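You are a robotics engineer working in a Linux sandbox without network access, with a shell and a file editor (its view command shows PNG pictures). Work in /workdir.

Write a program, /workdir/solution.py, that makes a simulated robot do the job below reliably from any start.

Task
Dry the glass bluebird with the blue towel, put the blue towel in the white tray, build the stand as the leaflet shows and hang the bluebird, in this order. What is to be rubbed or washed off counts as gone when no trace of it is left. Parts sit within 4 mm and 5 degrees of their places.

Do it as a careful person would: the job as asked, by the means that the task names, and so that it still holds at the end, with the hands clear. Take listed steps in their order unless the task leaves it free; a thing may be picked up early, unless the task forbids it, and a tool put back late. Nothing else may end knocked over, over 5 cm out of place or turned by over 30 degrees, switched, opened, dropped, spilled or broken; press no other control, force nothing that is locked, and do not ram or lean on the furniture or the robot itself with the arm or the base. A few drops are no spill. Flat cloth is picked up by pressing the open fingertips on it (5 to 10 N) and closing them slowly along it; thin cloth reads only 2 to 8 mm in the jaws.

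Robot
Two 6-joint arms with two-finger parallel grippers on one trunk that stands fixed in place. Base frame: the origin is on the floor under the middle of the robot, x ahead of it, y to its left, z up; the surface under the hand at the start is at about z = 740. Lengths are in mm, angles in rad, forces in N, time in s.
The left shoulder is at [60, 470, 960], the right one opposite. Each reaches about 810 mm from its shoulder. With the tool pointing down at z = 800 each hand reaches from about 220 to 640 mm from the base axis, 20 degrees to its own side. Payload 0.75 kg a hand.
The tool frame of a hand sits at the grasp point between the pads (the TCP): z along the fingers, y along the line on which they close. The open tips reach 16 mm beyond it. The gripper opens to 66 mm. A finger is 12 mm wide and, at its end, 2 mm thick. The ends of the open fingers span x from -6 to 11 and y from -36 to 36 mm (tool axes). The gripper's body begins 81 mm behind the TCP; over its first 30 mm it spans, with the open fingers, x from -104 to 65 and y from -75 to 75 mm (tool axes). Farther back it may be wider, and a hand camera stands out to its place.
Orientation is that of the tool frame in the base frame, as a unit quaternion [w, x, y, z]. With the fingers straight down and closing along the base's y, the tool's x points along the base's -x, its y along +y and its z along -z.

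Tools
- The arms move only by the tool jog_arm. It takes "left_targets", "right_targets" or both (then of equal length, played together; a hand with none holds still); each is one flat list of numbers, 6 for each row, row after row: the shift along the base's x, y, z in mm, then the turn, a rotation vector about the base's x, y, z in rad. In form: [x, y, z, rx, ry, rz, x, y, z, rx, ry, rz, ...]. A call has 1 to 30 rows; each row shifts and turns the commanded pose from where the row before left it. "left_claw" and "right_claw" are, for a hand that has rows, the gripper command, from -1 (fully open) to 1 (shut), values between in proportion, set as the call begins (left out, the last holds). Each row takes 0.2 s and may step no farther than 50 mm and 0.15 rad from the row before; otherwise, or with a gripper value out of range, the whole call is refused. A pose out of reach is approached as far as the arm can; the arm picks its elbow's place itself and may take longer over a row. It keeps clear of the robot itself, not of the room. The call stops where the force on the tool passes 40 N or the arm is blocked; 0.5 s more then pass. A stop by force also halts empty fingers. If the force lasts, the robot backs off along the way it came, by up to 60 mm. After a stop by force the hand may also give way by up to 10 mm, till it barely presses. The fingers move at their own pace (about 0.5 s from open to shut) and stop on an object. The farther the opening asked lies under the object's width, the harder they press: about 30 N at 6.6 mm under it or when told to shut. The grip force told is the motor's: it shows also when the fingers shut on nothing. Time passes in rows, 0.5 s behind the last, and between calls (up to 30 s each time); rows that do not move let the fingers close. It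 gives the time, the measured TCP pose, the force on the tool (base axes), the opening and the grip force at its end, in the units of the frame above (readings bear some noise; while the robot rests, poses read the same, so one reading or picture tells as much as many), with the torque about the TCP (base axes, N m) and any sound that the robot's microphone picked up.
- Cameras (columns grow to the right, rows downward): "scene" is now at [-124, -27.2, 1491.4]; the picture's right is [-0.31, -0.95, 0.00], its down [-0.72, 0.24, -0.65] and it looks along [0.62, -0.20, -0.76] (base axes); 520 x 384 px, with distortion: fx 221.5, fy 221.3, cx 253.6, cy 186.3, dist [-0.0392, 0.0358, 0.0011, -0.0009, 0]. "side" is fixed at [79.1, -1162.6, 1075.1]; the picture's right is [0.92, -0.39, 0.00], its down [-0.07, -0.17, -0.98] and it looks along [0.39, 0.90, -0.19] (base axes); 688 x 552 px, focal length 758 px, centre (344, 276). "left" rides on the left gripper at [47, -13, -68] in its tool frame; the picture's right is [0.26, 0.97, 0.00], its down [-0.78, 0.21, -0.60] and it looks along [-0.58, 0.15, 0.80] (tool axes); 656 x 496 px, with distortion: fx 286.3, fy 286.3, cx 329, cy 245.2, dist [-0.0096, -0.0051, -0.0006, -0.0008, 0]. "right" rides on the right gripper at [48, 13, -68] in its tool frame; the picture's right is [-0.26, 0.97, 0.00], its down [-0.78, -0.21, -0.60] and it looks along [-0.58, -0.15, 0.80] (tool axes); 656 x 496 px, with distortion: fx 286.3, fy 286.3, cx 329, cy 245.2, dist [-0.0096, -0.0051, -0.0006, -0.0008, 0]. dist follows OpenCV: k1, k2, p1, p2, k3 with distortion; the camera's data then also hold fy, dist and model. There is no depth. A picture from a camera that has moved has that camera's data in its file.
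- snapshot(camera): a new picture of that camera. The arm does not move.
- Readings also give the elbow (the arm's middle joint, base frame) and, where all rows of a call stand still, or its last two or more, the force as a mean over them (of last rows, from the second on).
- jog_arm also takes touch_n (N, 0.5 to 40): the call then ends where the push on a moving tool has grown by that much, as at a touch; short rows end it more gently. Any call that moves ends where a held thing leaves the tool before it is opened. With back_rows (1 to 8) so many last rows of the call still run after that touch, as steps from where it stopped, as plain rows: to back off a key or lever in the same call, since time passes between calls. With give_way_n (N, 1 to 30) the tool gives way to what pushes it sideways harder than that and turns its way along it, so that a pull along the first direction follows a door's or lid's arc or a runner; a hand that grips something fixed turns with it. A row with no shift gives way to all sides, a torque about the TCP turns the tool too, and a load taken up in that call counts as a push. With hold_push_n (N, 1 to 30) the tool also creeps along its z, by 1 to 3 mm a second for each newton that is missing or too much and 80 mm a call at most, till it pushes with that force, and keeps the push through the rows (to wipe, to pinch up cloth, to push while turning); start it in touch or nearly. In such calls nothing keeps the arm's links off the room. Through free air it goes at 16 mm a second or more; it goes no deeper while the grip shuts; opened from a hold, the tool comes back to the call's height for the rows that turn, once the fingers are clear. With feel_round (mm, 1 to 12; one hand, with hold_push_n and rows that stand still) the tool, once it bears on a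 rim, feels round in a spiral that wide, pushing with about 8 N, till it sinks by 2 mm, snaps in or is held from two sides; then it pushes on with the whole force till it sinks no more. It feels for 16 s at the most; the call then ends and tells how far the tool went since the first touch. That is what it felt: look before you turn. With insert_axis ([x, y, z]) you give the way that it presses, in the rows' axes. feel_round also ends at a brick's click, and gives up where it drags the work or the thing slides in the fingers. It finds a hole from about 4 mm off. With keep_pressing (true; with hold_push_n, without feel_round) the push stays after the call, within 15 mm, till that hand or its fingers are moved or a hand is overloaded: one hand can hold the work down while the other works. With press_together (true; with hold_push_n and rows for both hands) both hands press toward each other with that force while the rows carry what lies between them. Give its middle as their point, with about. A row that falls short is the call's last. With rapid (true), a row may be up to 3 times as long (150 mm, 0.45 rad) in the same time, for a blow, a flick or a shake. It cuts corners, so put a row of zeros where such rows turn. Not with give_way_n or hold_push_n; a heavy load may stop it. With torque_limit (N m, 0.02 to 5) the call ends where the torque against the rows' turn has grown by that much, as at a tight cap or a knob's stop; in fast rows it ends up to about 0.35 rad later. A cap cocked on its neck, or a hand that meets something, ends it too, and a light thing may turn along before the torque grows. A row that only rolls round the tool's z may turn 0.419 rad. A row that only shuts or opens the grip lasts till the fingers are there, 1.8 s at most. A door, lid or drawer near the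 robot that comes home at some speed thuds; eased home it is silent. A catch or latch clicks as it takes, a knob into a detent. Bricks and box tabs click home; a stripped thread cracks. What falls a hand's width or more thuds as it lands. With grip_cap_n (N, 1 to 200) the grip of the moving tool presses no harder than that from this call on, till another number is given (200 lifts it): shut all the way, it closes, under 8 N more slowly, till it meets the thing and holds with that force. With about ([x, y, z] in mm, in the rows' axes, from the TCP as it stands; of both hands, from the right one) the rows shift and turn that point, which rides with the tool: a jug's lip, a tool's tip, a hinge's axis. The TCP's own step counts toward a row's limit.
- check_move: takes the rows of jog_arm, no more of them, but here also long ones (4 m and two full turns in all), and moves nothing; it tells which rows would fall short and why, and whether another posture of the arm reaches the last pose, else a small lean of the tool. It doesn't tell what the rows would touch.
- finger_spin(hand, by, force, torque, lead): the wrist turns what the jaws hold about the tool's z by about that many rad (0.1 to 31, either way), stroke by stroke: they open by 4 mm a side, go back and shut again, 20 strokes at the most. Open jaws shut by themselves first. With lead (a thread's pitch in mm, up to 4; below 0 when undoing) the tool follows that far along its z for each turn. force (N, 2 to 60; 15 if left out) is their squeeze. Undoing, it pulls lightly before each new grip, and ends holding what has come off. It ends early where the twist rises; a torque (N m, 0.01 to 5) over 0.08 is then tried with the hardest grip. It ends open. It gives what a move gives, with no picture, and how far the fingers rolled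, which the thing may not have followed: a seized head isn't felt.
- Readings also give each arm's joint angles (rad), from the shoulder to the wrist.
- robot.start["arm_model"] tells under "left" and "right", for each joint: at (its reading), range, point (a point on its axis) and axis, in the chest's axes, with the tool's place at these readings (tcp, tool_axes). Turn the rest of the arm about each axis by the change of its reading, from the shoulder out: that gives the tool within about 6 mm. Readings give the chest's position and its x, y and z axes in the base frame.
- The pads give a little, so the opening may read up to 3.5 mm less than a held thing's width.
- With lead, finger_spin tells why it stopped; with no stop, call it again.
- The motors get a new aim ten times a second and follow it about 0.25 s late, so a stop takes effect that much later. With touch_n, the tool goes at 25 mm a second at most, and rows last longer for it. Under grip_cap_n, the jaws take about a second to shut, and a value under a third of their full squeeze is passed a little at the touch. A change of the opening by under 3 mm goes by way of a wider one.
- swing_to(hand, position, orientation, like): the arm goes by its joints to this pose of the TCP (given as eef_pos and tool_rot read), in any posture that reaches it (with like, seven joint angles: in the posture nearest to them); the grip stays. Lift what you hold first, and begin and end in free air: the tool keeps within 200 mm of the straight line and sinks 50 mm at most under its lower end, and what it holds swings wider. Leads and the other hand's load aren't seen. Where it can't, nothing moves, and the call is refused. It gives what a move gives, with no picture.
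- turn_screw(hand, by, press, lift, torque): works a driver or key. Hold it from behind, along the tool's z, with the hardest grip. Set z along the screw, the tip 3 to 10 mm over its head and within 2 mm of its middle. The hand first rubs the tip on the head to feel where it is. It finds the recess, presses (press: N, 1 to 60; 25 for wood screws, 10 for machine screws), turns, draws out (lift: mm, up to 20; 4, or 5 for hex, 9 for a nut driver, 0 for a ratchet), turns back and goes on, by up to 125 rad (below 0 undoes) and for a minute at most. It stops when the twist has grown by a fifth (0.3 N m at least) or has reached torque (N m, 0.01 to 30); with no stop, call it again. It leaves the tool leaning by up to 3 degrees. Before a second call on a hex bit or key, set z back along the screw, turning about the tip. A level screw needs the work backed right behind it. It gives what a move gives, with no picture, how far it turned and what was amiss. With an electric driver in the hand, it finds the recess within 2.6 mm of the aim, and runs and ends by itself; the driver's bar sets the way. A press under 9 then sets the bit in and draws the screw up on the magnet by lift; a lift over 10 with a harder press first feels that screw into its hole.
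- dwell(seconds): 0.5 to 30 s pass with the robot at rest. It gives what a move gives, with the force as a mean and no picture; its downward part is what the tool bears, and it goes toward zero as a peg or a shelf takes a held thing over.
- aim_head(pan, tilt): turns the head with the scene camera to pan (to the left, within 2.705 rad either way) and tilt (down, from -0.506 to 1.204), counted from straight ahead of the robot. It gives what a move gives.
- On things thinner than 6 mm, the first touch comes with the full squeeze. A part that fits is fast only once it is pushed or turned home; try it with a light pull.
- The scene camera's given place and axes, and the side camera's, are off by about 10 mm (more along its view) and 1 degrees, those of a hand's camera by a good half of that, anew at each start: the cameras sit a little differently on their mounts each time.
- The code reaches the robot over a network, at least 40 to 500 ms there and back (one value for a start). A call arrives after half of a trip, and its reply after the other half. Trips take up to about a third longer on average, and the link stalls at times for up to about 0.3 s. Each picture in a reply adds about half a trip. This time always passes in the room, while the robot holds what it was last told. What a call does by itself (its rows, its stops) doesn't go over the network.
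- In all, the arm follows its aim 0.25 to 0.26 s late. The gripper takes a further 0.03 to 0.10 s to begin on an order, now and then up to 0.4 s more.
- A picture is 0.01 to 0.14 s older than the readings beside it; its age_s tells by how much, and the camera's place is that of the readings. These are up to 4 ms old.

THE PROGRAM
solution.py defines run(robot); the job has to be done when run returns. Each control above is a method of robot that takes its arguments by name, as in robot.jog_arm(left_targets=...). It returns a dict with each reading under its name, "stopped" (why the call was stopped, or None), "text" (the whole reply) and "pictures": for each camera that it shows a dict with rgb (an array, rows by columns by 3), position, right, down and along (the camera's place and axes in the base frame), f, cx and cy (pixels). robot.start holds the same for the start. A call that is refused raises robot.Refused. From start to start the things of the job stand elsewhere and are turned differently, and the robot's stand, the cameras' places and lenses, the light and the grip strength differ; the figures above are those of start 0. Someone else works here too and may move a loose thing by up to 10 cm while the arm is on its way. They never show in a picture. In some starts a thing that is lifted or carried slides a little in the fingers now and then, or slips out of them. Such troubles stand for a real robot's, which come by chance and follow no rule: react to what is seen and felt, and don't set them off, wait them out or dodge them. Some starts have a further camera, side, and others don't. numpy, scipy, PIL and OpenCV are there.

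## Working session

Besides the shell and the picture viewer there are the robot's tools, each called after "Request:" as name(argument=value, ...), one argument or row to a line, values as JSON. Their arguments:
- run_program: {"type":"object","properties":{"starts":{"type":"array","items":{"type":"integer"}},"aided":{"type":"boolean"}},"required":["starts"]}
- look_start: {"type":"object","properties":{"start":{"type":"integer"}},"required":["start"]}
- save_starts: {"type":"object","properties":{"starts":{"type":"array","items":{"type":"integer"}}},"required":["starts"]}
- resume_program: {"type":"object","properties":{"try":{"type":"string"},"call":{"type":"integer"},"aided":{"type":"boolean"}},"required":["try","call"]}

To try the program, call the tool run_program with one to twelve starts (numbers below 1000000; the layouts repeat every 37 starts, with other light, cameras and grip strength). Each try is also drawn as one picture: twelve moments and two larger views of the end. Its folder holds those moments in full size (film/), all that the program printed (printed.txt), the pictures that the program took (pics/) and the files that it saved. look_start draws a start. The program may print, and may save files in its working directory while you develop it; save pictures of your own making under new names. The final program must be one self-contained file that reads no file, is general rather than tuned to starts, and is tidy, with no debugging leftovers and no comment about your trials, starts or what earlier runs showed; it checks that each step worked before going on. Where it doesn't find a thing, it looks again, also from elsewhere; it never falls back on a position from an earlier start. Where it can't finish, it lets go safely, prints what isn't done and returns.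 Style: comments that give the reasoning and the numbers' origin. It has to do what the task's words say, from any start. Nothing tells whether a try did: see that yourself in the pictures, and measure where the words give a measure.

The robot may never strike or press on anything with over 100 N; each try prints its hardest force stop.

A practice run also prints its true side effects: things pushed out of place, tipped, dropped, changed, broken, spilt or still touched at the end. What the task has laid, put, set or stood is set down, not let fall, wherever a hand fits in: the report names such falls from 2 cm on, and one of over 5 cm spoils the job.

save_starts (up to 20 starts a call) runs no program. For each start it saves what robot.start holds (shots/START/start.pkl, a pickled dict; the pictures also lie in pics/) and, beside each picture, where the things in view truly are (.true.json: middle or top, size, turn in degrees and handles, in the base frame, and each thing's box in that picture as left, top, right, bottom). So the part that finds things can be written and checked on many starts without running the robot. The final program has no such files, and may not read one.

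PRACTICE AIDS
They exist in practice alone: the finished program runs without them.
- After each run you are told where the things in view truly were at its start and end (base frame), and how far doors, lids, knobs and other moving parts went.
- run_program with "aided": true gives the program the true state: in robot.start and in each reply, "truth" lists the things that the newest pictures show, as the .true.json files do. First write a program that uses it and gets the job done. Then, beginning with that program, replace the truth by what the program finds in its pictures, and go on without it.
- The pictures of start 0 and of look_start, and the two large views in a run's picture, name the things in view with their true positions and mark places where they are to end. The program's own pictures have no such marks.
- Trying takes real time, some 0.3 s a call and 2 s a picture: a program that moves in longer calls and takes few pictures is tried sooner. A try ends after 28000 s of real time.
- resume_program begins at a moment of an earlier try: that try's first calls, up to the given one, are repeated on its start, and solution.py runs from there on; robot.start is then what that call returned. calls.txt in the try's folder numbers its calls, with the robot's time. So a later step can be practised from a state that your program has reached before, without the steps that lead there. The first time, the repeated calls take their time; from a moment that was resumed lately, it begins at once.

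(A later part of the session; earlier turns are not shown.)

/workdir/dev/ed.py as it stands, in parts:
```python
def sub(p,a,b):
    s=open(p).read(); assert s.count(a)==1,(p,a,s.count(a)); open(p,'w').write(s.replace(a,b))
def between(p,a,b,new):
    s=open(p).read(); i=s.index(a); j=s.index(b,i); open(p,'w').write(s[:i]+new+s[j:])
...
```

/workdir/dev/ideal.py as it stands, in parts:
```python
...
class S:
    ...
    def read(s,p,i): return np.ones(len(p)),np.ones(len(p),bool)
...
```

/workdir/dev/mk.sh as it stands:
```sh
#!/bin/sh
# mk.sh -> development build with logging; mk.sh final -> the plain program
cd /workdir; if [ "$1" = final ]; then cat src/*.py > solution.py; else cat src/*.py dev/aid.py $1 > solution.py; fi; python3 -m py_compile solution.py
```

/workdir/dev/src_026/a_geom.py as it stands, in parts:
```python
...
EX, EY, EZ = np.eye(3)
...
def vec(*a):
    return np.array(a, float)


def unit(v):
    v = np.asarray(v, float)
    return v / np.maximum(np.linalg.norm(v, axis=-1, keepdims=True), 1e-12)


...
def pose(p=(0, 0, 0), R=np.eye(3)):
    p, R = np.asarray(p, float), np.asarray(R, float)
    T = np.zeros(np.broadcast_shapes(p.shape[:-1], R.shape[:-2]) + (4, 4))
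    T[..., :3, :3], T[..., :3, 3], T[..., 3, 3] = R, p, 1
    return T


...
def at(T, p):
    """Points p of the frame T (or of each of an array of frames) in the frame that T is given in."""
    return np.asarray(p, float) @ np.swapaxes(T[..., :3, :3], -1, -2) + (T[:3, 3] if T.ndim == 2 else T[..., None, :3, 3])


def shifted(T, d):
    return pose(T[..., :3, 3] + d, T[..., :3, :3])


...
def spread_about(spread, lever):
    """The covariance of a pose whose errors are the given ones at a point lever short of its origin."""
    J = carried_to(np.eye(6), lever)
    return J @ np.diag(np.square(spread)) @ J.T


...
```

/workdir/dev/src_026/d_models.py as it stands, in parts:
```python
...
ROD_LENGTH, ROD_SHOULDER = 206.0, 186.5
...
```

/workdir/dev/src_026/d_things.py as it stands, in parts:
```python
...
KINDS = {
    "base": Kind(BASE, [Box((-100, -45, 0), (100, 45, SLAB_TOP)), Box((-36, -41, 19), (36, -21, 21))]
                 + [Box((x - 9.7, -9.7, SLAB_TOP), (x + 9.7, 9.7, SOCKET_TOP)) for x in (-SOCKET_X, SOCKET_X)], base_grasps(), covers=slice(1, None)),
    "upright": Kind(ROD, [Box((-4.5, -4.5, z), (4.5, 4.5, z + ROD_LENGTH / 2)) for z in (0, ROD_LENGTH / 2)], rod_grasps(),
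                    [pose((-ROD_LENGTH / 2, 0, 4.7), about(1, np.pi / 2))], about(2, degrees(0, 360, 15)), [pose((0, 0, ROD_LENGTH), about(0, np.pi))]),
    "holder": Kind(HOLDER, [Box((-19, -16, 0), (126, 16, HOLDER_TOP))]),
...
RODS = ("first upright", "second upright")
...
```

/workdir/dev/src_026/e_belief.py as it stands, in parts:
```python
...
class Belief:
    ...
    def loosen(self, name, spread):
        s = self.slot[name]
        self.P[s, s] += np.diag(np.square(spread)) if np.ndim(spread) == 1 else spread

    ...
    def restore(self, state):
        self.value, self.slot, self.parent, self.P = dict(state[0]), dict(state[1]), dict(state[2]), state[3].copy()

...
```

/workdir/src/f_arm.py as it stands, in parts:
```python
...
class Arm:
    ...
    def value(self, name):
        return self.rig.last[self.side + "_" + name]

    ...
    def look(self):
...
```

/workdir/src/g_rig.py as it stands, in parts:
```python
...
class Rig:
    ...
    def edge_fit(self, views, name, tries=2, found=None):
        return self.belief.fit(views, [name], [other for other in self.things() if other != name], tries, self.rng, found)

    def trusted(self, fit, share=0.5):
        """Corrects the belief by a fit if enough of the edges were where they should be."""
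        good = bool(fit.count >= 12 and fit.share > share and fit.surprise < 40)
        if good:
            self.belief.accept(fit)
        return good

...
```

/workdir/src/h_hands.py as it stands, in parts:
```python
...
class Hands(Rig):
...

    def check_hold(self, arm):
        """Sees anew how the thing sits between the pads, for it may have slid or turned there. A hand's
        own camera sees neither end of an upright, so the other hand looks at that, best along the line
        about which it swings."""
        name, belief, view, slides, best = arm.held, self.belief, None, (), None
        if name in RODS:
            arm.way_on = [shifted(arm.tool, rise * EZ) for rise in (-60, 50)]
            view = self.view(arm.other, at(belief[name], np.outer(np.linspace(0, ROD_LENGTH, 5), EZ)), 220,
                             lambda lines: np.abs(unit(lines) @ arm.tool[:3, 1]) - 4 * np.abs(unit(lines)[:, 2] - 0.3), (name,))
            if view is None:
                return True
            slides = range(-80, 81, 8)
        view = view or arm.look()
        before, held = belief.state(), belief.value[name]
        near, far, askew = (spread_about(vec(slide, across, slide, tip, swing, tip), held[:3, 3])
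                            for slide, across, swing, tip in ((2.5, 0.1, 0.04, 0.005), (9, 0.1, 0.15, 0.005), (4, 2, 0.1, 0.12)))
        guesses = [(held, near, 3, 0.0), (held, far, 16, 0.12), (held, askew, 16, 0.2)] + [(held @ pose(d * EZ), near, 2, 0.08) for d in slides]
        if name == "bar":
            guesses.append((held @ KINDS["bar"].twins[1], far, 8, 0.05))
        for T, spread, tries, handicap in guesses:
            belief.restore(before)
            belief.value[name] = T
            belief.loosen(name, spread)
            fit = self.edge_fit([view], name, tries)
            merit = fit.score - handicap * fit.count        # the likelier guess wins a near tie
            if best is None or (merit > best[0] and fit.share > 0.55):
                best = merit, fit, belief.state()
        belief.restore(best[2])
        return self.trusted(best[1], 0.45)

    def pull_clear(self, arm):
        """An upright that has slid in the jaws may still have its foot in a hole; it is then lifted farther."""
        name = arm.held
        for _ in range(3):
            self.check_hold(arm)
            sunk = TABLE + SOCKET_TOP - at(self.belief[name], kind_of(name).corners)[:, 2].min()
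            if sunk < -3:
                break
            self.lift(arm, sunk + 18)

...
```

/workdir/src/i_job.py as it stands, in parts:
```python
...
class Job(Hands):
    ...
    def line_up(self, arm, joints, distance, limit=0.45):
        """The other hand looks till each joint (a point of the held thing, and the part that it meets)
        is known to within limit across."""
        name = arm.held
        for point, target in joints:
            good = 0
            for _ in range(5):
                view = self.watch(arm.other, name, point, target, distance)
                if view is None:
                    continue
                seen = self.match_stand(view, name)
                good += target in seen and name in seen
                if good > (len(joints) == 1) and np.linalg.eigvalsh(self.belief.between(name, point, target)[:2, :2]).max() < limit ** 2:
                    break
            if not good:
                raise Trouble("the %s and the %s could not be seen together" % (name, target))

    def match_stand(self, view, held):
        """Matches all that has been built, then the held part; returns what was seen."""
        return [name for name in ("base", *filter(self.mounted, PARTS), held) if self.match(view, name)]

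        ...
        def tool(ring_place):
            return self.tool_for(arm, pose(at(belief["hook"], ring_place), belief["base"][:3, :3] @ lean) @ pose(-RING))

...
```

```bash
cd /workdir && cat src/a_geom.py; cat dev/aid.py
```

```text
import contextlib
import functools
import itertools

import cv2
import numpy as np
from scipy import ndimage
from scipy.spatial.transform import Rotation

# ----------------------------------------------------------------------------------------------
# Geometry. A pose is a 4 x 4 matrix in the base frame; lengths are in mm, angles in rad.
# ----------------------------------------------------------------------------------------------
TABLE = 740.0
EX, EY, EZ = np.eye(3)


class Trouble(Exception):
    """A step did not work as it should."""


def vec(*a):
    return np.array(a, float)


def unit(v):
    v = np.asarray(v, float)
    return v / np.maximum(np.linalg.norm(v, axis=-1, keepdims=True), 1e-12)


def norm(v):
    return float(np.linalg.norm(v))


def ramp(x, zero, one):
    return np.clip((x - zero) / (one - zero), 0, 1)


def wrap(a, period=2 * np.pi):
    return (a + period / 2) % period - period / 2


def turn(w):
    return cv2.Rodrigues(np.asarray(w, float))[0]


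def turn_of(R):
    return Rotation.from_matrix(R).as_rotvec()


def about(axis, a):
    """Turns about x (0), y (1) or z (2) for any array of angles."""
    a = np.asarray(a, float)
    i, j = (axis + 1) % 3, (axis + 2) % 3
    R = np.zeros(a.shape + (3, 3))
    R[..., axis, axis] = 1
    R[..., i, i] = R[..., j, j] = np.cos(a)
    R[..., j, i] = np.sin(a)
    R[..., i, j] = -np.sin(a)
    return R


def pose(p=(0, 0, 0), R=np.eye(3)):
    p, R = np.asarray(p, float), np.asarray(R, float)
    T = np.zeros(np.broadcast_shapes(p.shape[:-1], R.shape[:-2]) + (4, 4))
    T[..., :3, :3], T[..., :3, 3], T[..., 3, 3] = R, p, 1
    return T


def flat(x, y, yaw, z=TABLE):
    return pose((x, y, z), about(2, yaw))


def inv(T):
    return np.linalg.inv(T)


def at(T, p):
    """Points p of the frame T (or of each of an array of frames) in the frame that T is given in."""
    return np.asarray(p, float) @ np.swapaxes(T[..., :3, :3], -1, -2) + (T[:3, 3] if T.ndim == 2 else T[..., None, :3, 3])


def shifted(T, d):
    return pose(T[..., :3, 3] + d, T[..., :3, :3])


def nudged(T, x):
    """T shifted by x[:3] and turned by x[3:6] about its own origin (outer axes)."""
    return pose(T[:3, 3] + x[:3], turn(x[3:6]) @ T[:3, :3])


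def gap_between(A, B):
    """The nudge that takes A to B."""
    return np.r_[B[:3, 3] - A[:3, 3], turn_of(B[:3, :3] @ A[:3, :3].T)]


def yaw_of(T):
    return float(np.arctan2(T[1, 0], T[0, 0]))


def heading(a):
    return vec(np.cos(a), np.sin(a), 0)


def carried_to(J, lever):
    """The Jacobian of a pose's nudge, for a point that lies lever away on the same body."""
    return np.vstack([J[:3] + np.cross(J[3:].T, lever).T, J[3:]])


def lying(shift, yaw):
    """The spread of a thing that rests flat on the table."""
    return vec(shift, shift, 0.1, 0.001, 0.001, yaw)


def loose(shift, angle):
    return vec(shift, shift, shift, angle, angle, angle)


def spread_about(spread, lever):
    """The covariance of a pose whose errors are the given ones at a point lever short of its origin."""
    J = carried_to(np.eye(6), lever)
    return J @ np.diag(np.square(spread)) @ J.T


def tool_axes(azimuth, tilt, roll=0.0):
    """Fingers down, then leant by tilt so that they point toward azimuth, then rolled about their
    own axis. With no roll the jaws close along a level line and the camera hangs underneath."""
    return about(2, azimuth) @ about(1, np.pi - np.asarray(tilt)) @ about(2, roll)


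# ----------------------------------------------------------------------------------------------
# Arm kinematics. The link lengths and joint ranges are those of robot.start["arm_model"].
# Joints: waist, shoulder, elbow, forearm roll, wrist pitch, wrist roll; the left arm's waist and
# rolls count the other way round, which is undone when they are read.
# ----------------------------------------------------------------------------------------------
SHOULDER = {"left": vec(60, 470, 960), "right": vec(60, -470, 960)}
UPPER_ARM, UPPER_KINK, FOREARM, HAND = 305.9, 0.1974, 300.0, 199.8
# The ranges less a margin. The wrist pitch stays positive and the elbow a little bent: that keeps
# every path in joint space clear of the two singular postures.
Q_LOW = vec(-2.0, -1.2, 0.55, -2.9, 0.15, -2.95)
Q_HIGH = vec(2.0, 1.21, 2.95, 2.9, 2.10, 2.95)


def forward(side, q):
    """Tool pose, elbow and wrist centre for any array of joint vectors."""
    q = np.asarray(q, float)
    R = about(2, q[..., 0])
    elbow = SHOULDER[side] + UPPER_ARM * (R @ about(1, q[..., 1] + UPPER_KINK))[..., 2]
    R = R @ about(1, q[..., 1] + q[..., 2])
    wrist = elbow + FOREARM * R[..., 2]
    R = R @ about(2, q[..., 3]) @ about(1, q[..., 4]) @ about(2, q[..., 5])
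    return pose(wrist + HAND * R[..., 2], R), elbow, wrist


def inverse(side, T):
    """Joint vectors (elbow up) for any array of tool poses; NaN where the arm is too short."""
    R = T[..., :3, :3]
    w = T[..., :3, 3] - HAND * R[..., 2] - SHOULDER[side]
    c = ((w * w).sum(-1) - UPPER_ARM ** 2 - FOREARM ** 2) / (2 * UPPER_ARM * FOREARM)
    bend = np.arccos(np.where(np.abs(c) <= 1, c, np.nan))
    waist = np.arctan2(w[..., 1], w[..., 0])
    lean = (np.arctan2(np.hypot(w[..., 0], w[..., 1]), w[..., 2])
            - np.arctan2(FOREARM * np.sin(bend), UPPER_ARM + FOREARM * c))
    M = np.swapaxes(about(2, waist) @ about(1, lean + bend), -1, -2) @ R
    return np.stack([waist, lean - UPPER_KINK, bend + UPPER_KINK, np.arctan2(M[..., 1, 2], M[..., 0, 2]),
                     np.arccos(np.clip(M[..., 2, 2], -1, 1)), np.arctan2(M[..., 2, 1], -M[..., 2, 0])], -1)


def joint_room(q):
    """The least distance of any joint from its limit; negative where a pose is out of reach."""
    return np.nan_to_num(np.minimum(q - Q_LOW, Q_HIGH - q).min(-1), nan=-1.0)


# ----------------------------------------------------------------------------------------------
# Clearance. The robot and what it carries are sets of balls (x, y, z, radius), the room is boxes.
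# ----------------------------------------------------------------------------------------------
def balls_along(a, b, r, step=None):
    a, b = np.asarray(a, float), np.asarray(b, float)
    n = int(np.ceil(norm(b - a) / (step or 1.2 * r))) + 1
    return np.c_[np.linspace(a, b, n), np.full(n, r)]


# A finger tapers from its 2 x 10 mm end at z = 16 to about 40 mm at the slide; y counts from the pad.
FINGER_BALLS = np.vstack([balls_along((x0, y, z), (x1, y, z), r, 1.7 * r) for x0, x1, y, z, r in (
    (0, 7.5, 1.3, 14.2, 1.9), (-0.5, 7.3, 2.6, 10, 2.7), (-1.5, 7.4, 4.1, 4.5, 3.6), (-3, 7.4, 6, -2.5, 4.8),
    (-4, 7.6, 8.4, -11, 6.3), (-6, 8.3, 11.2, -21, 8.2), (-6, 8, 17, -35, 13), (-3, 5, 18, -52, 17), (0, 0, 18, -68, 21))])


def finger_balls(opening):
    one = FINGER_BALLS + np.multiply.outer(opening, (0, 0.5, 0, 0))[..., None, :]
    return np.concatenate([one, one * (1, -1, 1, 1)], -2)


def palm_balls(side):
    """The slide (150 mm wide), the bracket on the -x side, the motor and the hand's camera."""
    y = -13 if side == "left" else 13
    return np.vstack([balls_along((0, -58, -101), (0, 58, -101), 28, 24), balls_along((-35, 0, -114), (-80, 0, -110), 33, 24),
                      balls_along((0, 0, -130), (0, 0, -200), 40), balls_along((49, y, -73), (40, y, -95), 21)])


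class Box:
    def __init__(self, low, high, T=np.eye(4)):
        low, high = np.asarray(low, float), np.asarray(high, float)
        self.frame, self.half = T @ pose((low + high) / 2), (high - low) / 2

    def moved(self, T):
        return Box(-self.half, self.half, T @ self.frame)

    def distance(self, p):
        d = np.abs((p - self.frame[:3, 3]) @ self.frame[:3, :3]) - self.half
        return np.linalg.norm(np.maximum(d, 0), axis=-1) + np.minimum(d.max(-1), 0)

    def entry(self, points, ways, grow=0.0):
        """After how many times its way each point enters the box; infinite if it never does."""
        a, d = (points - self.frame[:3, 3]) @ self.frame[:3, :3], ways @ self.frame[:3, :3] + 1e-9
        t0, t1 = (-self.half - grow - a) / d, (self.half + grow - a) / d
        first = np.minimum(t0, t1).max(-1).clip(0)
        return np.where(first < np.maximum(t0, t1).min(-1), first, np.inf)

    def balls(self):
        r = max(self.half.min(), self.half.max() / 10)
        inner = np.maximum(self.half - r, 0)
        grid = np.stack(np.meshgrid(*[np.linspace(-h, h, int(np.ceil(h / r)) + 1) for h in inner]), -1).reshape(-1, 3)
        return np.c_[at(self.frame, grid), np.full(len(grid), 1.15 * r)]


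def balls_block(balls, points, eye):
    """Whether any of the balls lies between eye and points (arrays that broadcast)."""
    d = eye - points
    length = np.linalg.norm(d, axis=-1, keepdims=True)
    d = d / length
    along = d @ balls[:, :3].T - (d * points).sum(-1, keepdims=True)
    square = (balls[:, :3] ** 2).sum(1) + (points ** 2).sum(-1, keepdims=True) - 2 * points @ balls[:, :3].T
    return ((square - along ** 2 < balls[:, 3] ** 2) & (along > -0.5 * balls[:, 3]) & (along < length)).any(-1)


def clearance(balls, boxes):
    """The least gap, up to 70 mm, between each set of balls (..., n, 4) and the boxes. To save time
    the balls are taken in sixes, and each six is first tested as one large ball."""
    n = balls.shape[-2]
    sixes = balls.reshape(-1, n, 4)[:, np.minimum(np.arange(n + -n % 6), n - 1)].reshape(-1, (n + 5) // 6, 6, 4).astype(np.float32)
    middle = sixes[..., :3].mean(2)
    size = (np.linalg.norm(sixes[..., :3] - middle[:, :, None], axis=-1) + sixes[..., 3]).max(2)
    low, high = (middle - size[..., None]).min(1), (middle + size[..., None]).max(1)
    least = np.full(len(sixes), 70.0)
    for box in boxes:
        centre, reach = box.frame[:3, 3], np.abs(box.frame[:3, :3]) @ box.half
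        sets = np.flatnonzero(np.maximum(low - centre - reach, centre - reach - high).max(1) < least)
        if len(sets):
            i, j = np.nonzero(box.distance(middle[sets]) - size[sets] < least[sets, None])
            near = sixes[sets[i], j]
            np.minimum.at(least, sets[i], (box.distance(near[..., :3]) - near[..., 3]).min(-1))
    return least.reshape(balls.shape[:-2])


def moved_balls(T, balls):
    centres = at(T, balls[..., :3])
    return np.concatenate([centres, np.broadcast_to(balls[..., 3:], centres.shape[:-1] + (1,))], -1)


def link_balls(side, elbow, wrist):
    s = np.linspace(0, 1, 8)[:, None]
    upper = SHOULDER[side] + s[3:] * (elbow[..., None, :] - SHOULDER[side])
    fore = elbow[..., None, :] + s * (wrist - elbow)[..., None, :]
    centres = np.concatenate([upper, fore], -2)
    return np.concatenate([centres, np.full(centres.shape[:-1] + (1,), 46.0)], -1)


def find_path(start, goal, free, rng):
    """A path in joint space, as a list of corners: straight if that is free, else by two random
    trees that grow toward each other, then shortened. free(q) tells it for an array of postures."""
    weight = vec(3, 3, 2, 0.6, 0.8, 0.5)        # about the lever of each joint, in 200 mm

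    def steps(a, b):
        return np.linspace(a, b, int(norm((b - a) * weight) / 0.05) + 2)[1:]

    def clear(a, b):
        return bool(free(steps(a, b)).all())

    def grow(tree, target):
        near = int(np.argmin(np.linalg.norm((np.array([n for n, _ in tree]) - target) * weight, axis=1)))
        line = steps(tree[near][0], target)
        ok = free(line)
        n = len(line) if ok.all() else int(np.argmin(ok)) - 1
        if n > 0:
            tree.append((line[n - 1], near))
        return n > 0, ok.all()

    def branch(tree):
        out, k = [], len(tree) - 1
        while k is not None:
            out.append(tree[k][0])
            k = tree[k][1]
        return out

    if clear(start, goal):
        return [start, goal]
    trees = [[(start, None)], [(goal, None)]]
    for k in range(400):
        a, b = trees[k % 2], trees[1 - k % 2]
        sample = start + rng.random() * (goal - start) + rng.normal(size=6) * (0.15 + k / 400) / np.sqrt(weight)
        sample[1] -= 0.3 * rng.random()          # the free room is above the table
        if grow(a, np.clip(sample, Q_LOW, Q_HIGH))[0] and grow(b, a[-1][0])[1]:
            path = branch(trees[0])[::-1] + branch(trees[1])[1:]
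            break
    else:
        return None
    for _ in range(40):
        if len(path) < 3:
            break
        i, j = np.sort(rng.choice(len(path) - 1, 2, replace=False))
        a, b = (path[k] + rng.random() * (path[k + 1] - path[k]) for k in (i, j))
        if clear(a, b):
            path = path[:i + 1] + [a, b] + path[j + 1:]
    return path

import pickle, copy, time, traceback
np.set_printoptions(precision=1,suppress=True,linewidth=170)
LOG=[]; CALLS=[]; TAG=['']; TRACE=[]; RIG=[]
def note(*a): TRACE.append('%5.0f %3d '%(RIG[0].last['clock'] if RIG else 0,len(LOG))+'  '*(len(TAG)-1)+' '.join(str(x) for x in a))
_look=Arm.look
def look(self):
    v=_look(self)
    LOG.append(dict(name=TAG[-1],side=self.side,jpg=cv2.imencode('.png',np.clip(v.rgb*110,0,255).astype(np.uint8))[1],view={k:x for k,x in v.__dict__.items() if k not in('rgb','hidden','maps')},opening=self.opening,
       value=copy.deepcopy(self.belief.value),parent=dict(self.belief.parent),joints=dict(self.belief.joints),slot=dict(self.belief.slot),P=self.belief.P.astype(np.float32),clock=self.rig.last['clock'],fits=[],
       held=[a.held for a in self.rig.arms],lost=set(self.rig.lost)))
    v.entry=LOG[-1]
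    return v
Arm.look=look
_fit=Belief.fit
def fit(self,views,names,*a,**k):
    f=_fit(self,views,names,*a,**k); val=self.changed(f.step); f.names=names; f.logs=[]
    f.moved=gap_between(self.value[names[0]],val[names[0]])
    for v in views:
        if hasattr(v,'entry') and f.count:
            f.logs.append(dict(names=list(names),share=f.share,count=f.count,surprise=f.surprise,camera=self.frame(v.name,val),poses=[self.frame(n,val) for n in names],ok=False)); v.entry['fits'].append(f.logs[-1])
    return f
Belief.fit=fit
_trusted=Rig.trusted
def trusted(self,f,*a):
    ok=_trusted(self,f,*a)
    for l in f.logs: l['ok']=ok
    if f.count: note('fit' if ok else 'NOFIT',f.names[0],'%.2f/%d/%.0f'%(f.share,f.count,f.surprise),'d%.1f/%.1f'%(norm(f.moved[:3]),57*norm(f.moved[3:])))
    return ok
Rig.trusted=trusted
_call=Rig.call
def call(self,name,**a):
    o=_call(self,name,**a)
    if not RIG: RIG.append(self)
    if o.get('stopped') or 'hear' in o['text'] or 'sound' in o['text']: note('REPLY',o['text'][:300].replace('\n',' '))
    CALLS.append(dict(name=name,tag=TAG[-1],args=a,reply={k:v for k,v in o.items() if k!='pictures'},cmd={x.side:x.command.copy() for x in self.arms},tool={x.side:x.tool for x in self.arms},look=len(LOG)))
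    return o
Rig.call=call
def show(x):
    if isinstance(x,Arm): return x.side[0].upper()
    if isinstance(x,(str,int,bool,np.integer)): return str(x)
    if isinstance(x,float): return '%.2f'%x
    if isinstance(x,np.ndarray) and x.shape==(4,4): return '(%.0f,%.0f,%.0f;%.0f)'%(*x[:3,3],np.degrees(yaw_of(x)))
    if isinstance(x,tuple) and len(x)<4: return '<'+','.join(show(y) for y in x)+'>'
    if isinstance(x,Goals): return 'G%d:%.1f'%(len(x.costs),x.costs.min(initial=99))
    return '.'
def traced(cls,name,result=False):
    f=getattr(cls,name)
    def g(self,*a,**k):
        if not result: note(name,*[show(x) for x in a])
        TAG.append(name); t0=time.time()
        try: r=f(self,*a,**k)
        except Trouble as e:
            if not hasattr(e,'noted'): note('TROUBLE',e); e.noted=1
            raise
        finally: TAG.pop()
        if result: note(name,*[show(x) for x in a],'->',show(r),'%.0fs'%(time.time()-t0))
        return r
    setattr(cls,name,g)
for n in 'survey locate spot_hook take pinch check_hold pull_clear let_go set_down put_by recover wipe stow_towel place_base drag set_aside line_up insert mount withdraw'.split(): traced(Job,n)
for n in 'wet_panes plan_base best_goal relay spot_towel seated'.split(): traced(Job,n,True)
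_choose=Job.choose
def choose(self,name,*a):
    r=_choose(self,name,*a)
    if 'place_base' not in TAG[-1:] and 'plan_base' not in TAG and np.isfinite(r[0]):
        G=kind_of(name).grasps; note('choose',name,show(r),'at',G.poses[int(r[2])][:3,3],'way',G.poses[int(r[2])][:3,2],'close',G.poses[int(r[2])][:3,1],'slant %.2f'%G.slants[int(r[2])])
    return r
Job.choose=choose
_glints=glints
def glints(*a):
    g=_glints(*a); note('glints',' '.join('-' if np.isnan(x) else str(int(100*x)) for x in g)); return g
_line=Arm.line
def line(self,*p,**k):
    _line(self,*p,**k)
    if self.rig.touching or TAG[-1] in ('insert','mount'): note('line miss',gap_between(p[-1],self.tool)[:3],'F',np.round(self.value('wrist_force')),'gap',self.opening)
Arm.line=line
_run=run
def run(robot):
    try: _run(robot)
    except Exception: traceback.print_exc(); note(traceback.format_exc())
    finally:
        pickle.dump(LOG,open('log.pkl','wb')); pickle.dump(CALLS,open('calls.pkl','wb')); open('trace.txt','w').write('\n'.join(TRACE)+'\n')
        print('clock',RIG[0].last['clock'],'looks',len(LOG))
_spot_towel=Job.spot_towel
def spot_towel(self,v):
    r=_spot_towel(self,v)
    if r and 'tray' in self.belief.value: note('cloth',len(self.cloth)*16,'outside %.3f'%np.any(np.abs(at(inv(self.belief["tray"]), self.cloth)[:, :2]) > TRAY_HALF, axis=1).mean(),at(inv(self.belief['tray']),self.belief['towel'][:3,3]))
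    return r
Job.spot_towel=spot_towel
_press=Arm.press
def press(self,f):
    T=self.tool; _press(self,f); note('press moved',gap_between(T,self.tool)[:3],'F',np.round(self.value('wrist_force')))
Arm.press=press
_rest=Arm.rest
def rest(self):
    T=self.tool; _rest(self); d=gap_between(T,self.tool)[:3]
    if norm(d)>1: note('rest moved',d,'F',np.round(self.value('wrist_force')))
Arm.rest=rest
_jaws=Arm.jaws
def jaws(self,*a,**k):
    T=self.tool; _jaws(self,*a,**k); d=gap_between(T,self.tool)[:3]
    if norm(d)>1.5 and self.rig.touching: note('jaws moved',d)
Arm.jaws=jaws
```

```bash
cd /workdir && cp -r src dev/src_028 && cat > /tmp/e1.py <<'EOF'
exec(open('dev/ed.py').read())
between(H,'    def check_hold(self, arm):','    def pull_clear(self, arm):','''    def check_hold(self, arm):
        """Sees anew how the thing sits between the pads. A hand's own camera sees neither end of an
        upright, so the other hand looks at that, best along the line about which it swings."""
        name = arm.held
        if name not in RODS:
            return self.fit_hold(arm, arm.look())
        arm.way_on = [shifted(arm.tool, rise * EZ) for rise in (-60, 50)]
        view = self.view(arm.other, at(self.belief[name], np.outer(np.linspace(0, ROD_LENGTH, 5), EZ)), 220,
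                         lambda lines: np.abs(unit(lines) @ arm.tool[:3, 1]) - 4 * np.abs(unit(lines)[:, 2] - 0.3), (name,))
        return view is None or self.fit_hold(arm, view)

    def fit_hold(self, arm, view, share=0.45):
        """Tries the ways in which the held thing may have slid or turned. Each has a handicap, so
        that the likelier one wins a near tie."""
        name, belief, options = arm.held, self.belief, []
        before, held = belief.state(), belief.value[name]
        near, far, askew = (spread_about(vec(slide, across, slide, tip, swing, tip), held[:3, 3])
                            for slide, across, swing, tip in ((2.5, 0.1, 0.04, 0.005), (9, 0.1, 0.15, 0.005), (4, 2, 0.1, 0.12)))
        guesses = [(held, near, 3, 0.0), (held, far, 16, 0.12), (held, askew, 16, 0.2)]
        if name in RODS:
            guesses += [(held @ pose(slide * EZ), near, 2, 0.08) for slide in range(-80, 81, 8)]
        if name == "bar":
            guesses.append((held @ KINDS["bar"].twins[1], far, 8, 0.05))
        for T, spread, tries, handicap in guesses:
            belief.restore(before)
            belief.value[name] = T
            belief.loosen(name, spread)
            fit = self.edge_fit([view], name, tries)
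            if not options or fit.share > max(0.55, options[0][1].share + handicap / 3):
                options.append((fit.score - handicap * fit.count, fit, belief.state()))
        _, fit, state = max(options, key=lambda option: option[0])
        belief.restore(state)
        return self.trusted(fit, share)

''')
sub(J,'''                seen = self.match_stand(view, name)
                good += target in seen and name in seen
''','''                seen = self.match_stand(view, name)
                good += target in seen and (name in seen or self.fit_hold(arm, view, 0.65))
''')
EOF
cat dev/ed.py; python3 /tmp/e1.py; grep -n "def check_hold" -A3 src/h_hands.py | head; grep -n "def pull_clear" src/h_hands.py
```

```text
def sub(p,a,b):
    s=open(p).read(); assert s.count(a)==1,(p,a,s.count(a)); open(p,'w').write(s.replace(a,b))
def between(p,a,b,new):
    s=open(p).read(); i=s.index(a); j=s.index(b,i); open(p,'w').write(s[:i]+new+s[j:])
A='src/a_geom.py'; V='src/c_vision.py'; M='src/d_models.py'; T='src/d_things.py'; S='src/d_things_search.py'; B='src/e_belief.py'; F='src/f_arm.py'; G='src/g_rig.py'; H='src/h_hands.py'; J='src/i_job.py'
267:    def check_hold(self, arm):
268-        """Sees anew how the thing sits between the pads. A hand's own camera sees neither end of an
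269-        upright, so the other hand looks at that, best along the line about which it swings."""
270-        name = arm.held
301:    def pull_clear(self, arm):
```

```bash
cd /workdir && python3 - <<'EOF'
exec(open('dev/ed.py').read())
sub(H,'fit.share > max(0.55, options[0][1].share + handicap / 3)','fit.share > max(0.55, share, options[0][1].share + handicap / 3)')
EOF
sed -i 's/check_hold pull_clear/check_hold fit_hold pull_clear/' dev/aid.py; sh dev/mk.sh
```

```text
(no output)
```

Request:
run_program(
  starts=[270,275,279,280,281,283,285,286,287,288,289,290],
)

```text
start 270: the program ran to its end; ended at 981 s after 451 calls; force stops 0; side effects: none; picture: runs/029_start270/film.png
truly, at the start (base frame, mm): blue towel middle [333.0, 100.0, 748.0], its own corners [[266.0, 181.0, 746.0], [266.0, 18.0, 750.0], [405.0, 29.0, 748.0], [405.0, 171.0, 755.0]], 83% lying open; glass bluebird middle [441.0, 270.0, 787.0], turned -90.0 degrees; dish top [363.0, -166.0, 744.0], turned 87.0 degrees; slate stand base middle [479.0, 89.0, 757.0], turned -99.0 degrees; brass upright middle [545.0, -130.0, 847.0], turned -90.0 degrees; brass upright middle [545.0, -180.0, 847.0], turned -90.0 degrees; oak cross bar middle [498.0, -154.0, 748.0], turned 90.0 degrees; brass hook middle [481.0, -316.0, 746.0], turned -14.0 degrees; mailer left wall top middle [390.0, -673.0, 741.0], turned to 0.0 degrees (shut 90.0, open 0.0); mailer left inner wall middle [390.0, -633.0, 741.0], turned to 0.0 degrees (shut 90.0, open 0.0); mailer left outer wall middle [390.0, -714.0, 741.0], turned to -0.0 degrees (shut 90.0, open 0.0); mailer left front ear middle [294.0, -729.0, 741.0], turned to -0.0 degrees (shut 90.0, open 0.0); mailer left back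 ear middle [485.0, -729.0, 741.0], turned to 0.0 degrees (shut 90.0, open 0.0); heart case middle [325.0, -505.0, 748.0], turned -90.0 degrees; wax pot middle [420.0, -505.0, 748.0], turned -90.0 degrees; mailer middle [390.0, -850.0, 741.0], turned -90.0 degrees
truly, at the end (base frame, mm): blue towel middle [368.0, -166.0, 755.0], its own corners [[400.0, -245.0, 749.0], [436.0, -131.0, 777.0], [328.0, -88.0, 761.0], [302.0, -210.0, 772.0]], 55% lying open; glass bluebird middle [448.0, 97.0, 867.0], turned -104.0 degrees; dish top [363.0, -166.0, 744.0], turned 87.0 degrees; slate stand base middle [479.0, 90.0, 757.0], turned -100.0 degrees; brass upright middle [465.0, 16.0, 847.0], turned 1.0 degrees; brass upright middle [490.0, 164.0, 847.0], turned -102.0 degrees; oak cross bar middle [477.0, 90.0, 938.0], turned 80.0 degrees; brass hook middle [459.0, 93.0, 943.0], turned -99.0 degrees; heart case middle [325.0, -505.0, 748.0], turned -90.0 degrees; wax pot middle [420.0, -505.0, 748.0], turned -90.0 degrees; mailer left inner wall middle [390.0, -633.0, 741.0], turned to 0.0 degrees (shut 90.0, open 0.0); mailer left wall top middle [390.0, -673.0, 741.0], turned to 0.0 degrees (shut 90.0, open 0.0); mailer left front ear middle [294.0, -729.0, 741.0], turned to -0.0 degrees (shut 90.0, open 0.0); mailer left outer wall middle [390.0, -714.0, 741.0], turned to -0.0 degrees (shut 90.0, open 0.0); buffer middle [510.0, -505.0, 748.0], turned -90.0 degrees; mailer left back ear middle [485.0, -729.0, 741.0], turned to 0.0 degrees (shut 90.0, open 0.0)
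truly, parts that move: mailer left wall top turns from 90 (shut) to 0 (open) degrees: 0 at the start, 0 to 0 on the way, 0 at the end; mailer left inner wall turns from 90 (shut) to 0 (open) degrees: 0 at the start, 0 to 0 on the way, 0 at the end; mailer left outer wall turns from 90 (shut) to 0 (open) degrees: -0 at the start, -0 to -0 on the way, -0 at the end; mailer left front ear turns from 90 (shut) to 0 (open) degrees: -0 at the start, -0 to -0 on the way, -0 at the end; mailer left back ear turns from 90 (shut) to 0 (open) degrees: 0 at the start, 0 to 0 on the way, 0 at the end; mailer left lid wing turns from 90 (shut) to 0 (open) degrees: 0 at the start, 0 to 0 on the way, 0 at the end; mailer back wall turns from 90 (shut) to 0 (open) degrees: -0 at the start, -0 to -0 on the way, -0 at the end
Trouble: the second upright slipped out of the right hand
Trouble: the bird and the hook could not be seen together
clock 981.3 looks 125

start 275: the program ran to its end; ended at 779 s after 362 calls; force stops 0; side effects: none; picture: runs/029_start275/film.png
truly, at the start (base frame, mm): blue towel middle [383.0, 50.0, 748.0], its own corners [[316.0, 131.0, 746.0], [316.0, -32.0, 750.0], [455.0, -21.0, 748.0], [455.0, 121.0, 755.0]], 83% lying open; glass bluebird middle [491.0, 220.0, 787.0], turned -90.0 degrees; dish top [382.0, -206.0, 744.0], turned -84.0 degrees; slate stand base middle [548.0, 9.0, 757.0], turned 90.0 degrees; brass upright middle [595.0, -180.0, 847.0], turned -90.0 degrees; brass upright middle [595.0, -230.0, 847.0], turned -90.0 degrees; oak cross bar middle [372.0, -63.0, 748.0], turned 5.0 degrees; brass hook middle [552.0, -186.0, 746.0], turned 91.0 degrees; mailer left outer wall middle [440.0, -764.0, 741.0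], turned to -0.0 degrees (shut 90.0, open 0.0); mailer left wall top middle [440.0, -723.0, 741.0], turned to 0.0 degrees (shut 90.0, open 0.0); mailer left front ear middle [344.0, -779.0, 741.0], turned to -0.0 degrees (shut 90.0, open 0.0); mailer left inner wall middle [440.0, -683.0, 741.0], turned to 0.0 degrees (shut 90.0, open 0.0); mailer left back ear middle [535.0, -779.0, 741.0], turned to 0.0 degrees (shut 90.0, open 0.0); mailer middle [440.0, -900.0, 741.0], turned -90.0 degrees; mailer front wall middle [343.0, -900.0, 741.0], turned to -0.0 degrees (shut 90.0, open 0.0); mailer back wall middle [536.0, -900.0, 741.0], turned to -0.0 degrees (shut 90.0, open 0.0)
truly, at the end (base frame, mm): blue towel middle [395.0, -217.0, 761.0], its own corners [[456.0, -250.0, 778.0], [450.0, -150.0, 761.0], [329.0, -184.0, 748.0], [367.0, -252.0, 818.0]], 41% lying open; glass bluebird middle [409.0, 82.0, 867.0], turned 162.0 degrees; dish top [382.0, -206.0, 744.0], turned -84.0 degrees; slate stand base middle [395.0, 52.0, 757.0], turned 164.0 degrees; brass upright middle [324.0, 74.0, 847.0], turned -46.0 degrees; brass upright middle [467.0, 31.0, 847.0], turned -135.0 degrees; oak cross bar middle [396.0, 53.0, 938.0], turned -16.0 degrees; brass hook middle [402.0, 70.0, 943.0], turned 163.0 degrees; heart case middle [375.0, -555.0, 748.0], turned -90.0 degrees; wax pot middle [470.0, -555.0, 748.0], turned -90.0 degrees; mailer left inner wall middle [440.0, -683.0, 741.0], turned to 0.0 degrees (shut 90.0, open 0.0); mailer left wall top middle [440.0, -723.0, 741.0], turned to 0.0 degrees (shut 90.0, open 0.0); mailer left front ear middle [344.0, -779.0, 741.0], turned to -0.0 degrees (shut 90.0, open 0.0); mailer left outer wall middle [440.0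, -764.0, 741.0], turned to -0.0 degrees (shut 90.0, open 0.0); buffer middle [560.0, -555.0, 748.0], turned -90.0 degrees
truly, parts that move: mailer left outer wall turns from 90 (shut) to 0 (open) degrees: -0 at the start, -0 to -0 on the way, -0 at the end; mailer left wall top turns from 90 (shut) to 0 (open) degrees: 0 at the start, 0 to 0 on the way, 0 at the end; mailer left front ear turns from 90 (shut) to 0 (open) degrees: -0 at the start, -0 to -0 on the way, -0 at the end; mailer left inner wall turns from 90 (shut) to 0 (open) degrees: 0 at the start, 0 to 0 on the way, 0 at the end; mailer left back ear turns from 90 (shut) to 0 (open) degrees: 0 at the start, 0 to 0 on the way, 0 at the end; mailer front wall turns from 90 (shut) to 0 (open) degrees: -0 at the start, -0 to -0 on the way, -0 at the end; mailer back wall turns from 90 (shut) to 0 (open) degrees: -0 at the start, -0 to -0 on the way, -0 at the end; light switch rocker turns from -7 (shut) to 7 (open) degrees: 7 at the start, 7 to 7 on the way, 7 at the end
clock 779.1 looks 92

start 279: the program ran to its end; ended at 727 s after 376 calls; force stops 0; side effects: none; picture: runs/029_start279/film.png
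truly, at the start (base frame, mm): blue towel middle [333.0, 0.0, 748.0], its own corners [[266.0, 81.0, 746.0], [266.0, -82.0, 750.0], [405.0, -71.0, 748.0], [405.0, 71.0, 755.0]], 83% lying open; glass bluebird middle [441.0, 170.0, 787.0], turned -90.0 degrees; dish top [344.0, -299.0, 744.0], turned -86.0 degrees; slate stand base middle [538.0, -10.0, 757.0], turned 83.0 degrees; brass upright middle [545.0, -230.0, 847.0], turned -90.0 degrees; brass upright middle [545.0, -280.0, 847.0], turned -90.0 degrees; oak cross bar middle [490.0, -371.0, 748.0], turned -91.0 degrees; brass hook middle [478.0, -306.0, 755.0], turned 61.0 degrees; mailer left inner wall middle [390.0, -733.0, 741.0], turned to 0.0 degrees (shut 90.0, open 0.0); mailer left front ear middle [294.0, -829.0, 741.0], turned to -0.0 degrees (shut 90.0, open 0.0); mailer left wall top middle [390.0, -773.0, 741.0], turned to 0.0 degrees (shut 90.0, open 0.0); mailer left outer wall middle [390.0, -814.0, 741.0], turned to -0.0 degrees (shut 90.0, open 0.0); heart case middle [325.0, -605.0, 748.0], turned -90.0 degrees; wax pot middle [420.0, -605.0, 748.0], turned -90.0 degrees; mailer left back ear middle [485.0, -829.0, 741.0], turned to 0.0 degrees (shut 90.0, open 0.0); mailer front wall middle [293.0, -950.0, 741.0], turned to -0.0 degrees (shut 90.0, open 0.0)
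truly, at the end (base frame, mm): blue towel middle [343.0, -292.0, 755.0], its own corners [[282.0, -227.0, 750.0], [280.0, -355.0, 759.0], [403.0, -361.0, 753.0], [408.0, -236.0, 762.0]], 60% lying open; glass bluebird middle [417.0, -41.0, 867.0], turned 168.0 degrees; dish top [344.0, -299.0, 744.0], turned -86.0 degrees; slate stand base middle [408.0, -73.0, 757.0], turned 170.0 degrees; brass upright middle [334.0, -60.0, 847.0], turned -54.0 degrees; brass upright middle [482.0, -85.0, 847.0], turned -144.0 degrees; oak cross bar middle [408.0, -72.0, 938.0], turned 170.0 degrees; brass hook middle [412.0, -54.0, 943.0], turned 170.0 degrees; heart case middle [325.0, -605.0, 748.0], turned -90.0 degrees; wax pot middle [420.0, -605.0, 748.0], turned -90.0 degrees; mailer left inner wall middle [390.0, -733.0, 741.0], turned to 0.0 degrees (shut 90.0, open 0.0); buffer middle [510.0, -605.0, 748.0], turned -90.0 degrees; mailer left wall top middle [390.0, -773.0, 741.0], turned to 0.0 degrees (shut 90.0, open 0.0); mailer left front ear middle [294.0, -829.0, 741.0], turned to -0.0 degrees (shut 90.0, open 0.0); white tray middle [344.0, -299.0, 752.0], turned -86.0 degrees; mailer left outer wall middle [390.0, -814.0, 741.0], turned to -0.0 degrees (shut 90.0, open 0.0)
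truly, parts that move: mailer left inner wall turns from 90 (shut) to 0 (open) degrees: 0 at the start, 0 to 0 on the way, 0 at the end; mailer left front ear turns from 90 (shut) to 0 (open) degrees: -0 at the start, -0 to -0 on the way, -0 at the end; mailer left wall top turns from 90 (shut) to 0 (open) degrees: 0 at the start, 0 to 0 on the way, 0 at the end; mailer left outer wall turns from 90 (shut) to 0 (open) degrees: -0 at the start, -0 to -0 on the way, -0 at the end; mailer left back ear turns from 90 (shut) to 0 (open) degrees: 0 at the start, 0 to 0 on the way, 0 at the end; mailer front wall turns from 90 (shut) to 0 (open) degrees: -0 at the start, -0 to -0 on the way, -0 at the end
clock 727.2 looks 98

start 280: the program ran to its end; ended at 892 s after 391 calls; force stops 0; side effects: none; picture: runs/029_start280/film.png
truly, at the start (base frame, mm): blue towel middle [333.0, 0.0, 748.0], its own corners [[266.0, 81.0, 746.0], [266.0, -82.0, 750.0], [405.0, -71.0, 748.0], [405.0, 71.0, 755.0]], 83% lying open; glass bluebird middle [441.0, 170.0, 787.0], turned -90.0 degrees; dish top [369.0, -248.0, 744.0], turned 177.0 degrees; slate stand base middle [537.0, -38.0, 757.0], turned -93.0 degrees; brass upright middle [545.0, -230.0, 847.0], turned -90.0 degrees; brass upright middle [545.0, -280.0, 847.0], turned -90.0 degrees; oak cross bar middle [624.0, -388.0, 748.0], turned 176.0 degrees; brass hook middle [389.0, -105.0, 746.0], turned 136.0 degrees; mailer left inner wall middle [390.0, -733.0, 741.0], turned to 0.0 degrees (shut 90.0, open 0.0); mailer left wall top middle [390.0, -773.0, 741.0], turned to 0.0 degrees (shut 90.0, open 0.0); heart case middle [325.0, -605.0, 748.0], turned -90.0 degrees; mailer left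 front ear middle [294.0, -829.0, 741.0], turned to -0.0 degrees (shut 90.0, open 0.0); mailer left outer wall middle [390.0, -814.0, 741.0], turned to -0.0 degrees (shut 90.0, open 0.0); wax pot middle [420.0, -605.0, 748.0], turned -90.0 degrees; mailer left back ear middle [485.0, -829.0, 741.0], turned to 0.0 degrees (shut 90.0, open 0.0); buffer middle [510.0, -605.0, 748.0], turned -90.0 degrees
truly, at the end (base frame, mm): blue towel middle [368.0, -250.0, 756.0], its own corners [[308.0, -297.0, 785.0], [423.0, -320.0, 761.0], [439.0, -191.0, 757.0], [313.0, -189.0, 770.0]], 58% lying open; glass bluebird middle [477.0, -33.0, 868.0], turned -109.0 degrees; dish top [369.0, -248.0, 744.0], turned 177.0 degrees; slate stand base middle [507.0, -46.0, 757.0], turned -108.0 degrees; brass upright middle [483.0, -118.0, 847.0], turned -78.0 degrees; brass upright middle [529.0, 25.0, 847.0], turned -77.0 degrees; oak cross bar middle [506.0, -46.0, 938.0], turned -108.0 degrees; brass hook middle [488.0, -40.0, 943.0], turned -108.0 degrees; heart case middle [325.0, -605.0, 748.0], turned -90.0 degrees; wax pot middle [420.0, -605.0, 748.0], turned -90.0 degrees; mailer left inner wall middle [390.0, -733.0, 741.0], turned to 0.0 degrees (shut 90.0, open 0.0); buffer middle [510.0, -605.0, 748.0], turned -90.0 degrees; mailer left wall top middle [390.0, -773.0, 741.0], turned to 0.0 degrees (shut 90.0, open 0.0); mailer left front ear middle [294.0, -829.0, 741.0], turned to -0.0 degrees (shut 90.0, open 0.0); mailer left outer wall middle [390.0, -814.0, 741.0], turned to -0.0 degrees (shut 90.0, open 0.0); white tray middle [369.0, -248.0, 752.0], turned 177.0 degrees
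truly, parts that move: mailer left inner wall turns from 90 (shut) to 0 (open) degrees: 0 at the start, 0 to 0 on the way, 0 at the end; mailer left wall top turns from 90 (shut) to 0 (open) degrees: 0 at the start, 0 to 0 on the way, 0 at the end; mailer left front ear turns from 90 (shut) to 0 (open) degrees: -0 at the start, -0 to -0 on the way, -0 at the end; mailer left outer wall turns from 90 (shut) to 0 (open) degrees: -0 at the start, -0 to -0 on the way, -0 at the end; mailer left back ear turns from 90 (shut) to 0 (open) degrees: 0 at the start, 0 to 0 on the way, 0 at the end; mailer left lid wing turns from 90 (shut) to 0 (open) degrees: 0 at the start, 0 to 0 on the way, 0 at the end; light switch rocker turns from -7 (shut) to 7 (open) degrees: 7 at the start, 7 to 7 on the way, 7 at the end
clock 891.4 looks 101

start 281: the program ran to its end; ended at 790 s after 362 calls; force stops 0; side effects: none; picture: runs/029_start281/film.png
truly, at the start (base frame, mm): blue towel middle [333.0, 0.0, 748.0], its own corners [[266.0, 81.0, 746.0], [266.0, -82.0, 750.0], [405.0, -71.0, 748.0], [405.0, 71.0, 755.0]], 83% lying open; glass bluebird middle [441.0, 170.0, 787.0], turned -90.0 degrees; dish top [345.0, -260.0, 744.0], turned -86.0 degrees; slate stand base middle [519.0, -6.0, 757.0], turned 84.0 degrees; brass upright middle [545.0, -230.0, 847.0], turned -90.0 degrees; brass upright middle [545.0, -280.0, 847.0], turned -90.0 degrees; oak cross bar middle [496.0, -255.0, 748.0], turned -80.0 degrees; brass hook middle [571.0, -184.0, 746.0], turned -55.0 degrees; mailer left inner wall middle [390.0, -733.0, 741.0], turned to 0.0 degrees (shut 90.0, open 0.0); mailer left wall top middle [390.0, -773.0, 741.0], turned to 0.0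 degrees (shut 90.0, open 0.0); heart case middle [325.0, -605.0, 748.0], turned -90.0 degrees; mailer left front ear middle [294.0, -829.0, 741.0], turned to -0.0 degrees (shut 90.0, open 0.0); mailer left outer wall middle [390.0, -814.0, 741.0], turned to -0.0 degrees (shut 90.0, open 0.0); wax pot middle [420.0, -605.0, 748.0], turned -90.0 degrees; mailer left back ear middle [485.0, -829.0, 741.0], turned to 0.0 degrees (shut 90.0, open 0.0); buffer middle [510.0, -605.0, 748.0], turned -90.0 degrees
truly, at the end (base frame, mm): blue towel middle [347.0, -262.0, 757.0], its own corners [[278.0, -211.0, 746.0], [286.0, -326.0, 754.0], [411.0, -309.0, 773.0], [409.0, -205.0, 761.0]], 53% lying open; glass bluebird middle [404.0, -22.0, 867.0], turned 159.0 degrees; dish top [345.0, -260.0, 744.0], turned -86.0 degrees; slate stand base middle [390.0, -53.0, 757.0], turned 161.0 degrees; brass upright middle [320.0, -27.0, 847.0], turned -48.0 degrees; brass upright middle [461.0, -76.0, 847.0], turned -139.0 degrees; oak cross bar middle [391.0, -50.0, 938.0], turned -19.0 degrees; brass hook middle [397.0, -33.0, 943.0], turned 160.0 degrees; heart case middle [325.0, -605.0, 748.0], turned -90.0 degrees; wax pot middle [420.0, -605.0, 748.0], turned -90.0 degrees; mailer left inner wall middle [390.0, -733.0, 741.0], turned to 0.0 degrees (shut 90.0, open 0.0); buffer middle [510.0, -605.0, 748.0], turned -90.0 degrees; mailer left wall top middle [390.0, -773.0, 741.0], turned to 0.0 degrees (shut 90.0, open 0.0); mailer left front ear middle [294.0, -829.0, 741.0], turned to -0.0 degrees (shut 90.0, open 0.0); mailer left outer wall middle [390.0, -814.0, 741.0], turned to -0.0 degrees (shut 90.0, open 0.0); white tray middle [345.0, -260.0, 752.0], turned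 -86.0 degrees
truly, parts that move: mailer left inner wall turns from 90 (shut) to 0 (open) degrees: 0 at the start, 0 to 0 on the way, 0 at the end; mailer left wall top turns from 90 (shut) to 0 (open) degrees: 0 at the start, 0 to 0 on the way, 0 at the end; mailer left front ear turns from 90 (shut) to 0 (open) degrees: -0 at the start, -0 to -0 on the way, -0 at the end; mailer left outer wall turns from 90 (shut) to 0 (open) degrees: -0 at the start, -0 to -0 on the way, -0 at the end; mailer left back ear turns from 90 (shut) to 0 (open) degrees: 0 at the start, 0 to 0 on the way, 0 at the end; mailer left lid wing turns from 90 (shut) to 0 (open) degrees: 0 at the start, 0 to 0 on the way, 0 at the end
clock 790.3 looks 98

start 283: the program ran to its end; ended at 857 s after 412 calls; force stops 0; side effects: none; picture: runs/029_start283/film.png
truly, at the start (base frame, mm): blue towel middle [333.0, 0.0, 748.0], its own corners [[266.0, 81.0, 746.0], [266.0, -82.0, 750.0], [405.0, -71.0, 748.0], [405.0, 71.0, 755.0]], 83% lying open; glass bluebird middle [441.0, 170.0, 787.0], turned -90.0 degrees; dish top [383.0, -294.0, 744.0], turned -107.0 degrees; slate stand base middle [511.0, -16.0, 757.0], turned -131.0 degrees; brass upright middle [545.0, -230.0, 847.0], turned -90.0 degrees; brass upright middle [545.0, -280.0, 847.0], turned -90.0 degrees; oak cross bar middle [619.0, -397.0, 748.0], turned 93.0 degrees; brass hook middle [642.0, -355.0, 754.0], turned -72.0 degrees; mailer left inner wall middle [390.0, -733.0, 741.0], turned to 0.0 degrees (shut 90.0, open 0.0); mailer left wall top middle [390.0, -773.0, 741.0], turned to 0.0 degrees (shut 90.0, open 0.0); mailer left front ear middle [294.0, -829.0, 741.0], turned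 to -0.0 degrees (shut 90.0, open 0.0); mailer left outer wall middle [390.0, -814.0, 741.0], turned to -0.0 degrees (shut 90.0, open 0.0); heart case middle [325.0, -605.0, 748.0], turned -90.0 degrees; wax pot middle [420.0, -605.0, 748.0], turned -90.0 degrees; mailer left back ear middle [485.0, -829.0, 741.0], turned to 0.0 degrees (shut 90.0, open 0.0); mailer front wall middle [293.0, -950.0, 741.0], turned to -0.0 degrees (shut 90.0, open 0.0)
truly, at the end (base frame, mm): blue towel middle [380.0, -299.0, 757.0], its own corners [[413.0, -373.0, 780.0], [453.0, -251.0, 763.0], [335.0, -224.0, 765.0], [311.0, -336.0, 776.0]], 55% lying open; glass bluebird middle [399.0, -53.0, 867.0], turned 179.0 degrees; dish top [383.0, -294.0, 744.0], turned -107.0 degrees; slate stand base middle [399.0, -86.0, 757.0], turned -176.0 degrees; brass upright middle [324.0, -90.0, 847.0], turned -40.0 degrees; brass upright middle [473.0, -80.0, 847.0], turned -145.0 degrees; oak cross bar middle [399.0, -84.0, 938.0], turned 4.0 degrees; brass hook middle [397.0, -66.0, 943.0], turned -176.0 degrees; heart case middle [325.0, -605.0, 748.0], turned -90.0 degrees; wax pot middle [420.0, -605.0, 748.0], turned -90.0 degrees; mailer left inner wall middle [390.0, -733.0, 741.0], turned to 0.0 degrees (shut 90.0, open 0.0); buffer middle [510.0, -605.0, 748.0], turned -90.0 degrees; mailer left wall top middle [390.0, -773.0, 741.0], turned to 0.0 degrees (shut 90.0, open 0.0); mailer left front ear middle [294.0, -829.0, 741.0], turned to -0.0 degrees (shut 90.0, open 0.0); mailer left outer wall middle [390.0, -814.0, 741.0], turned to -0.0 degrees (shut 90.0, open 0.0); white tray middle [383.0, -294.0, 752.0], turned -107.0 degrees
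truly, parts that move: mailer left inner wall turns from 90 (shut) to 0 (open) degrees: 0 at the start, 0 to 0 on the way, 0 at the end; mailer left wall top turns from 90 (shut) to 0 (open) degrees: 0 at the start, 0 to 0 on the way, 0 at the end; mailer left front ear turns from 90 (shut) to 0 (open) degrees: -0 at the start, -0 to -0 on the way, -0 at the end; mailer left outer wall turns from 90 (shut) to 0 (open) degrees: -0 at the start, -0 to -0 on the way, -0 at the end; mailer left back ear turns from 90 (shut) to 0 (open) degrees: 0 at the start, 0 to 0 on the way, 0 at the end; mailer front wall turns from 90 (shut) to 0 (open) degrees: -0 at the start, -0 to -0 on the way, -0 at the end; light switch rocker turns from -7 (shut) to 7 (open) degrees: 7 at the start, 7 to 7 on the way, 7 at the end; mailer left lid wing turns from 90 (shut) to 0 (open) degrees: 0 at the start, 0 to 0 on the way, 0 at the end
clock 857.1 looks 105

start 285: the program ran to its end; ended at 857 s after 382 calls; force stops 0; side effects: none; picture: runs/029_start285/film.png
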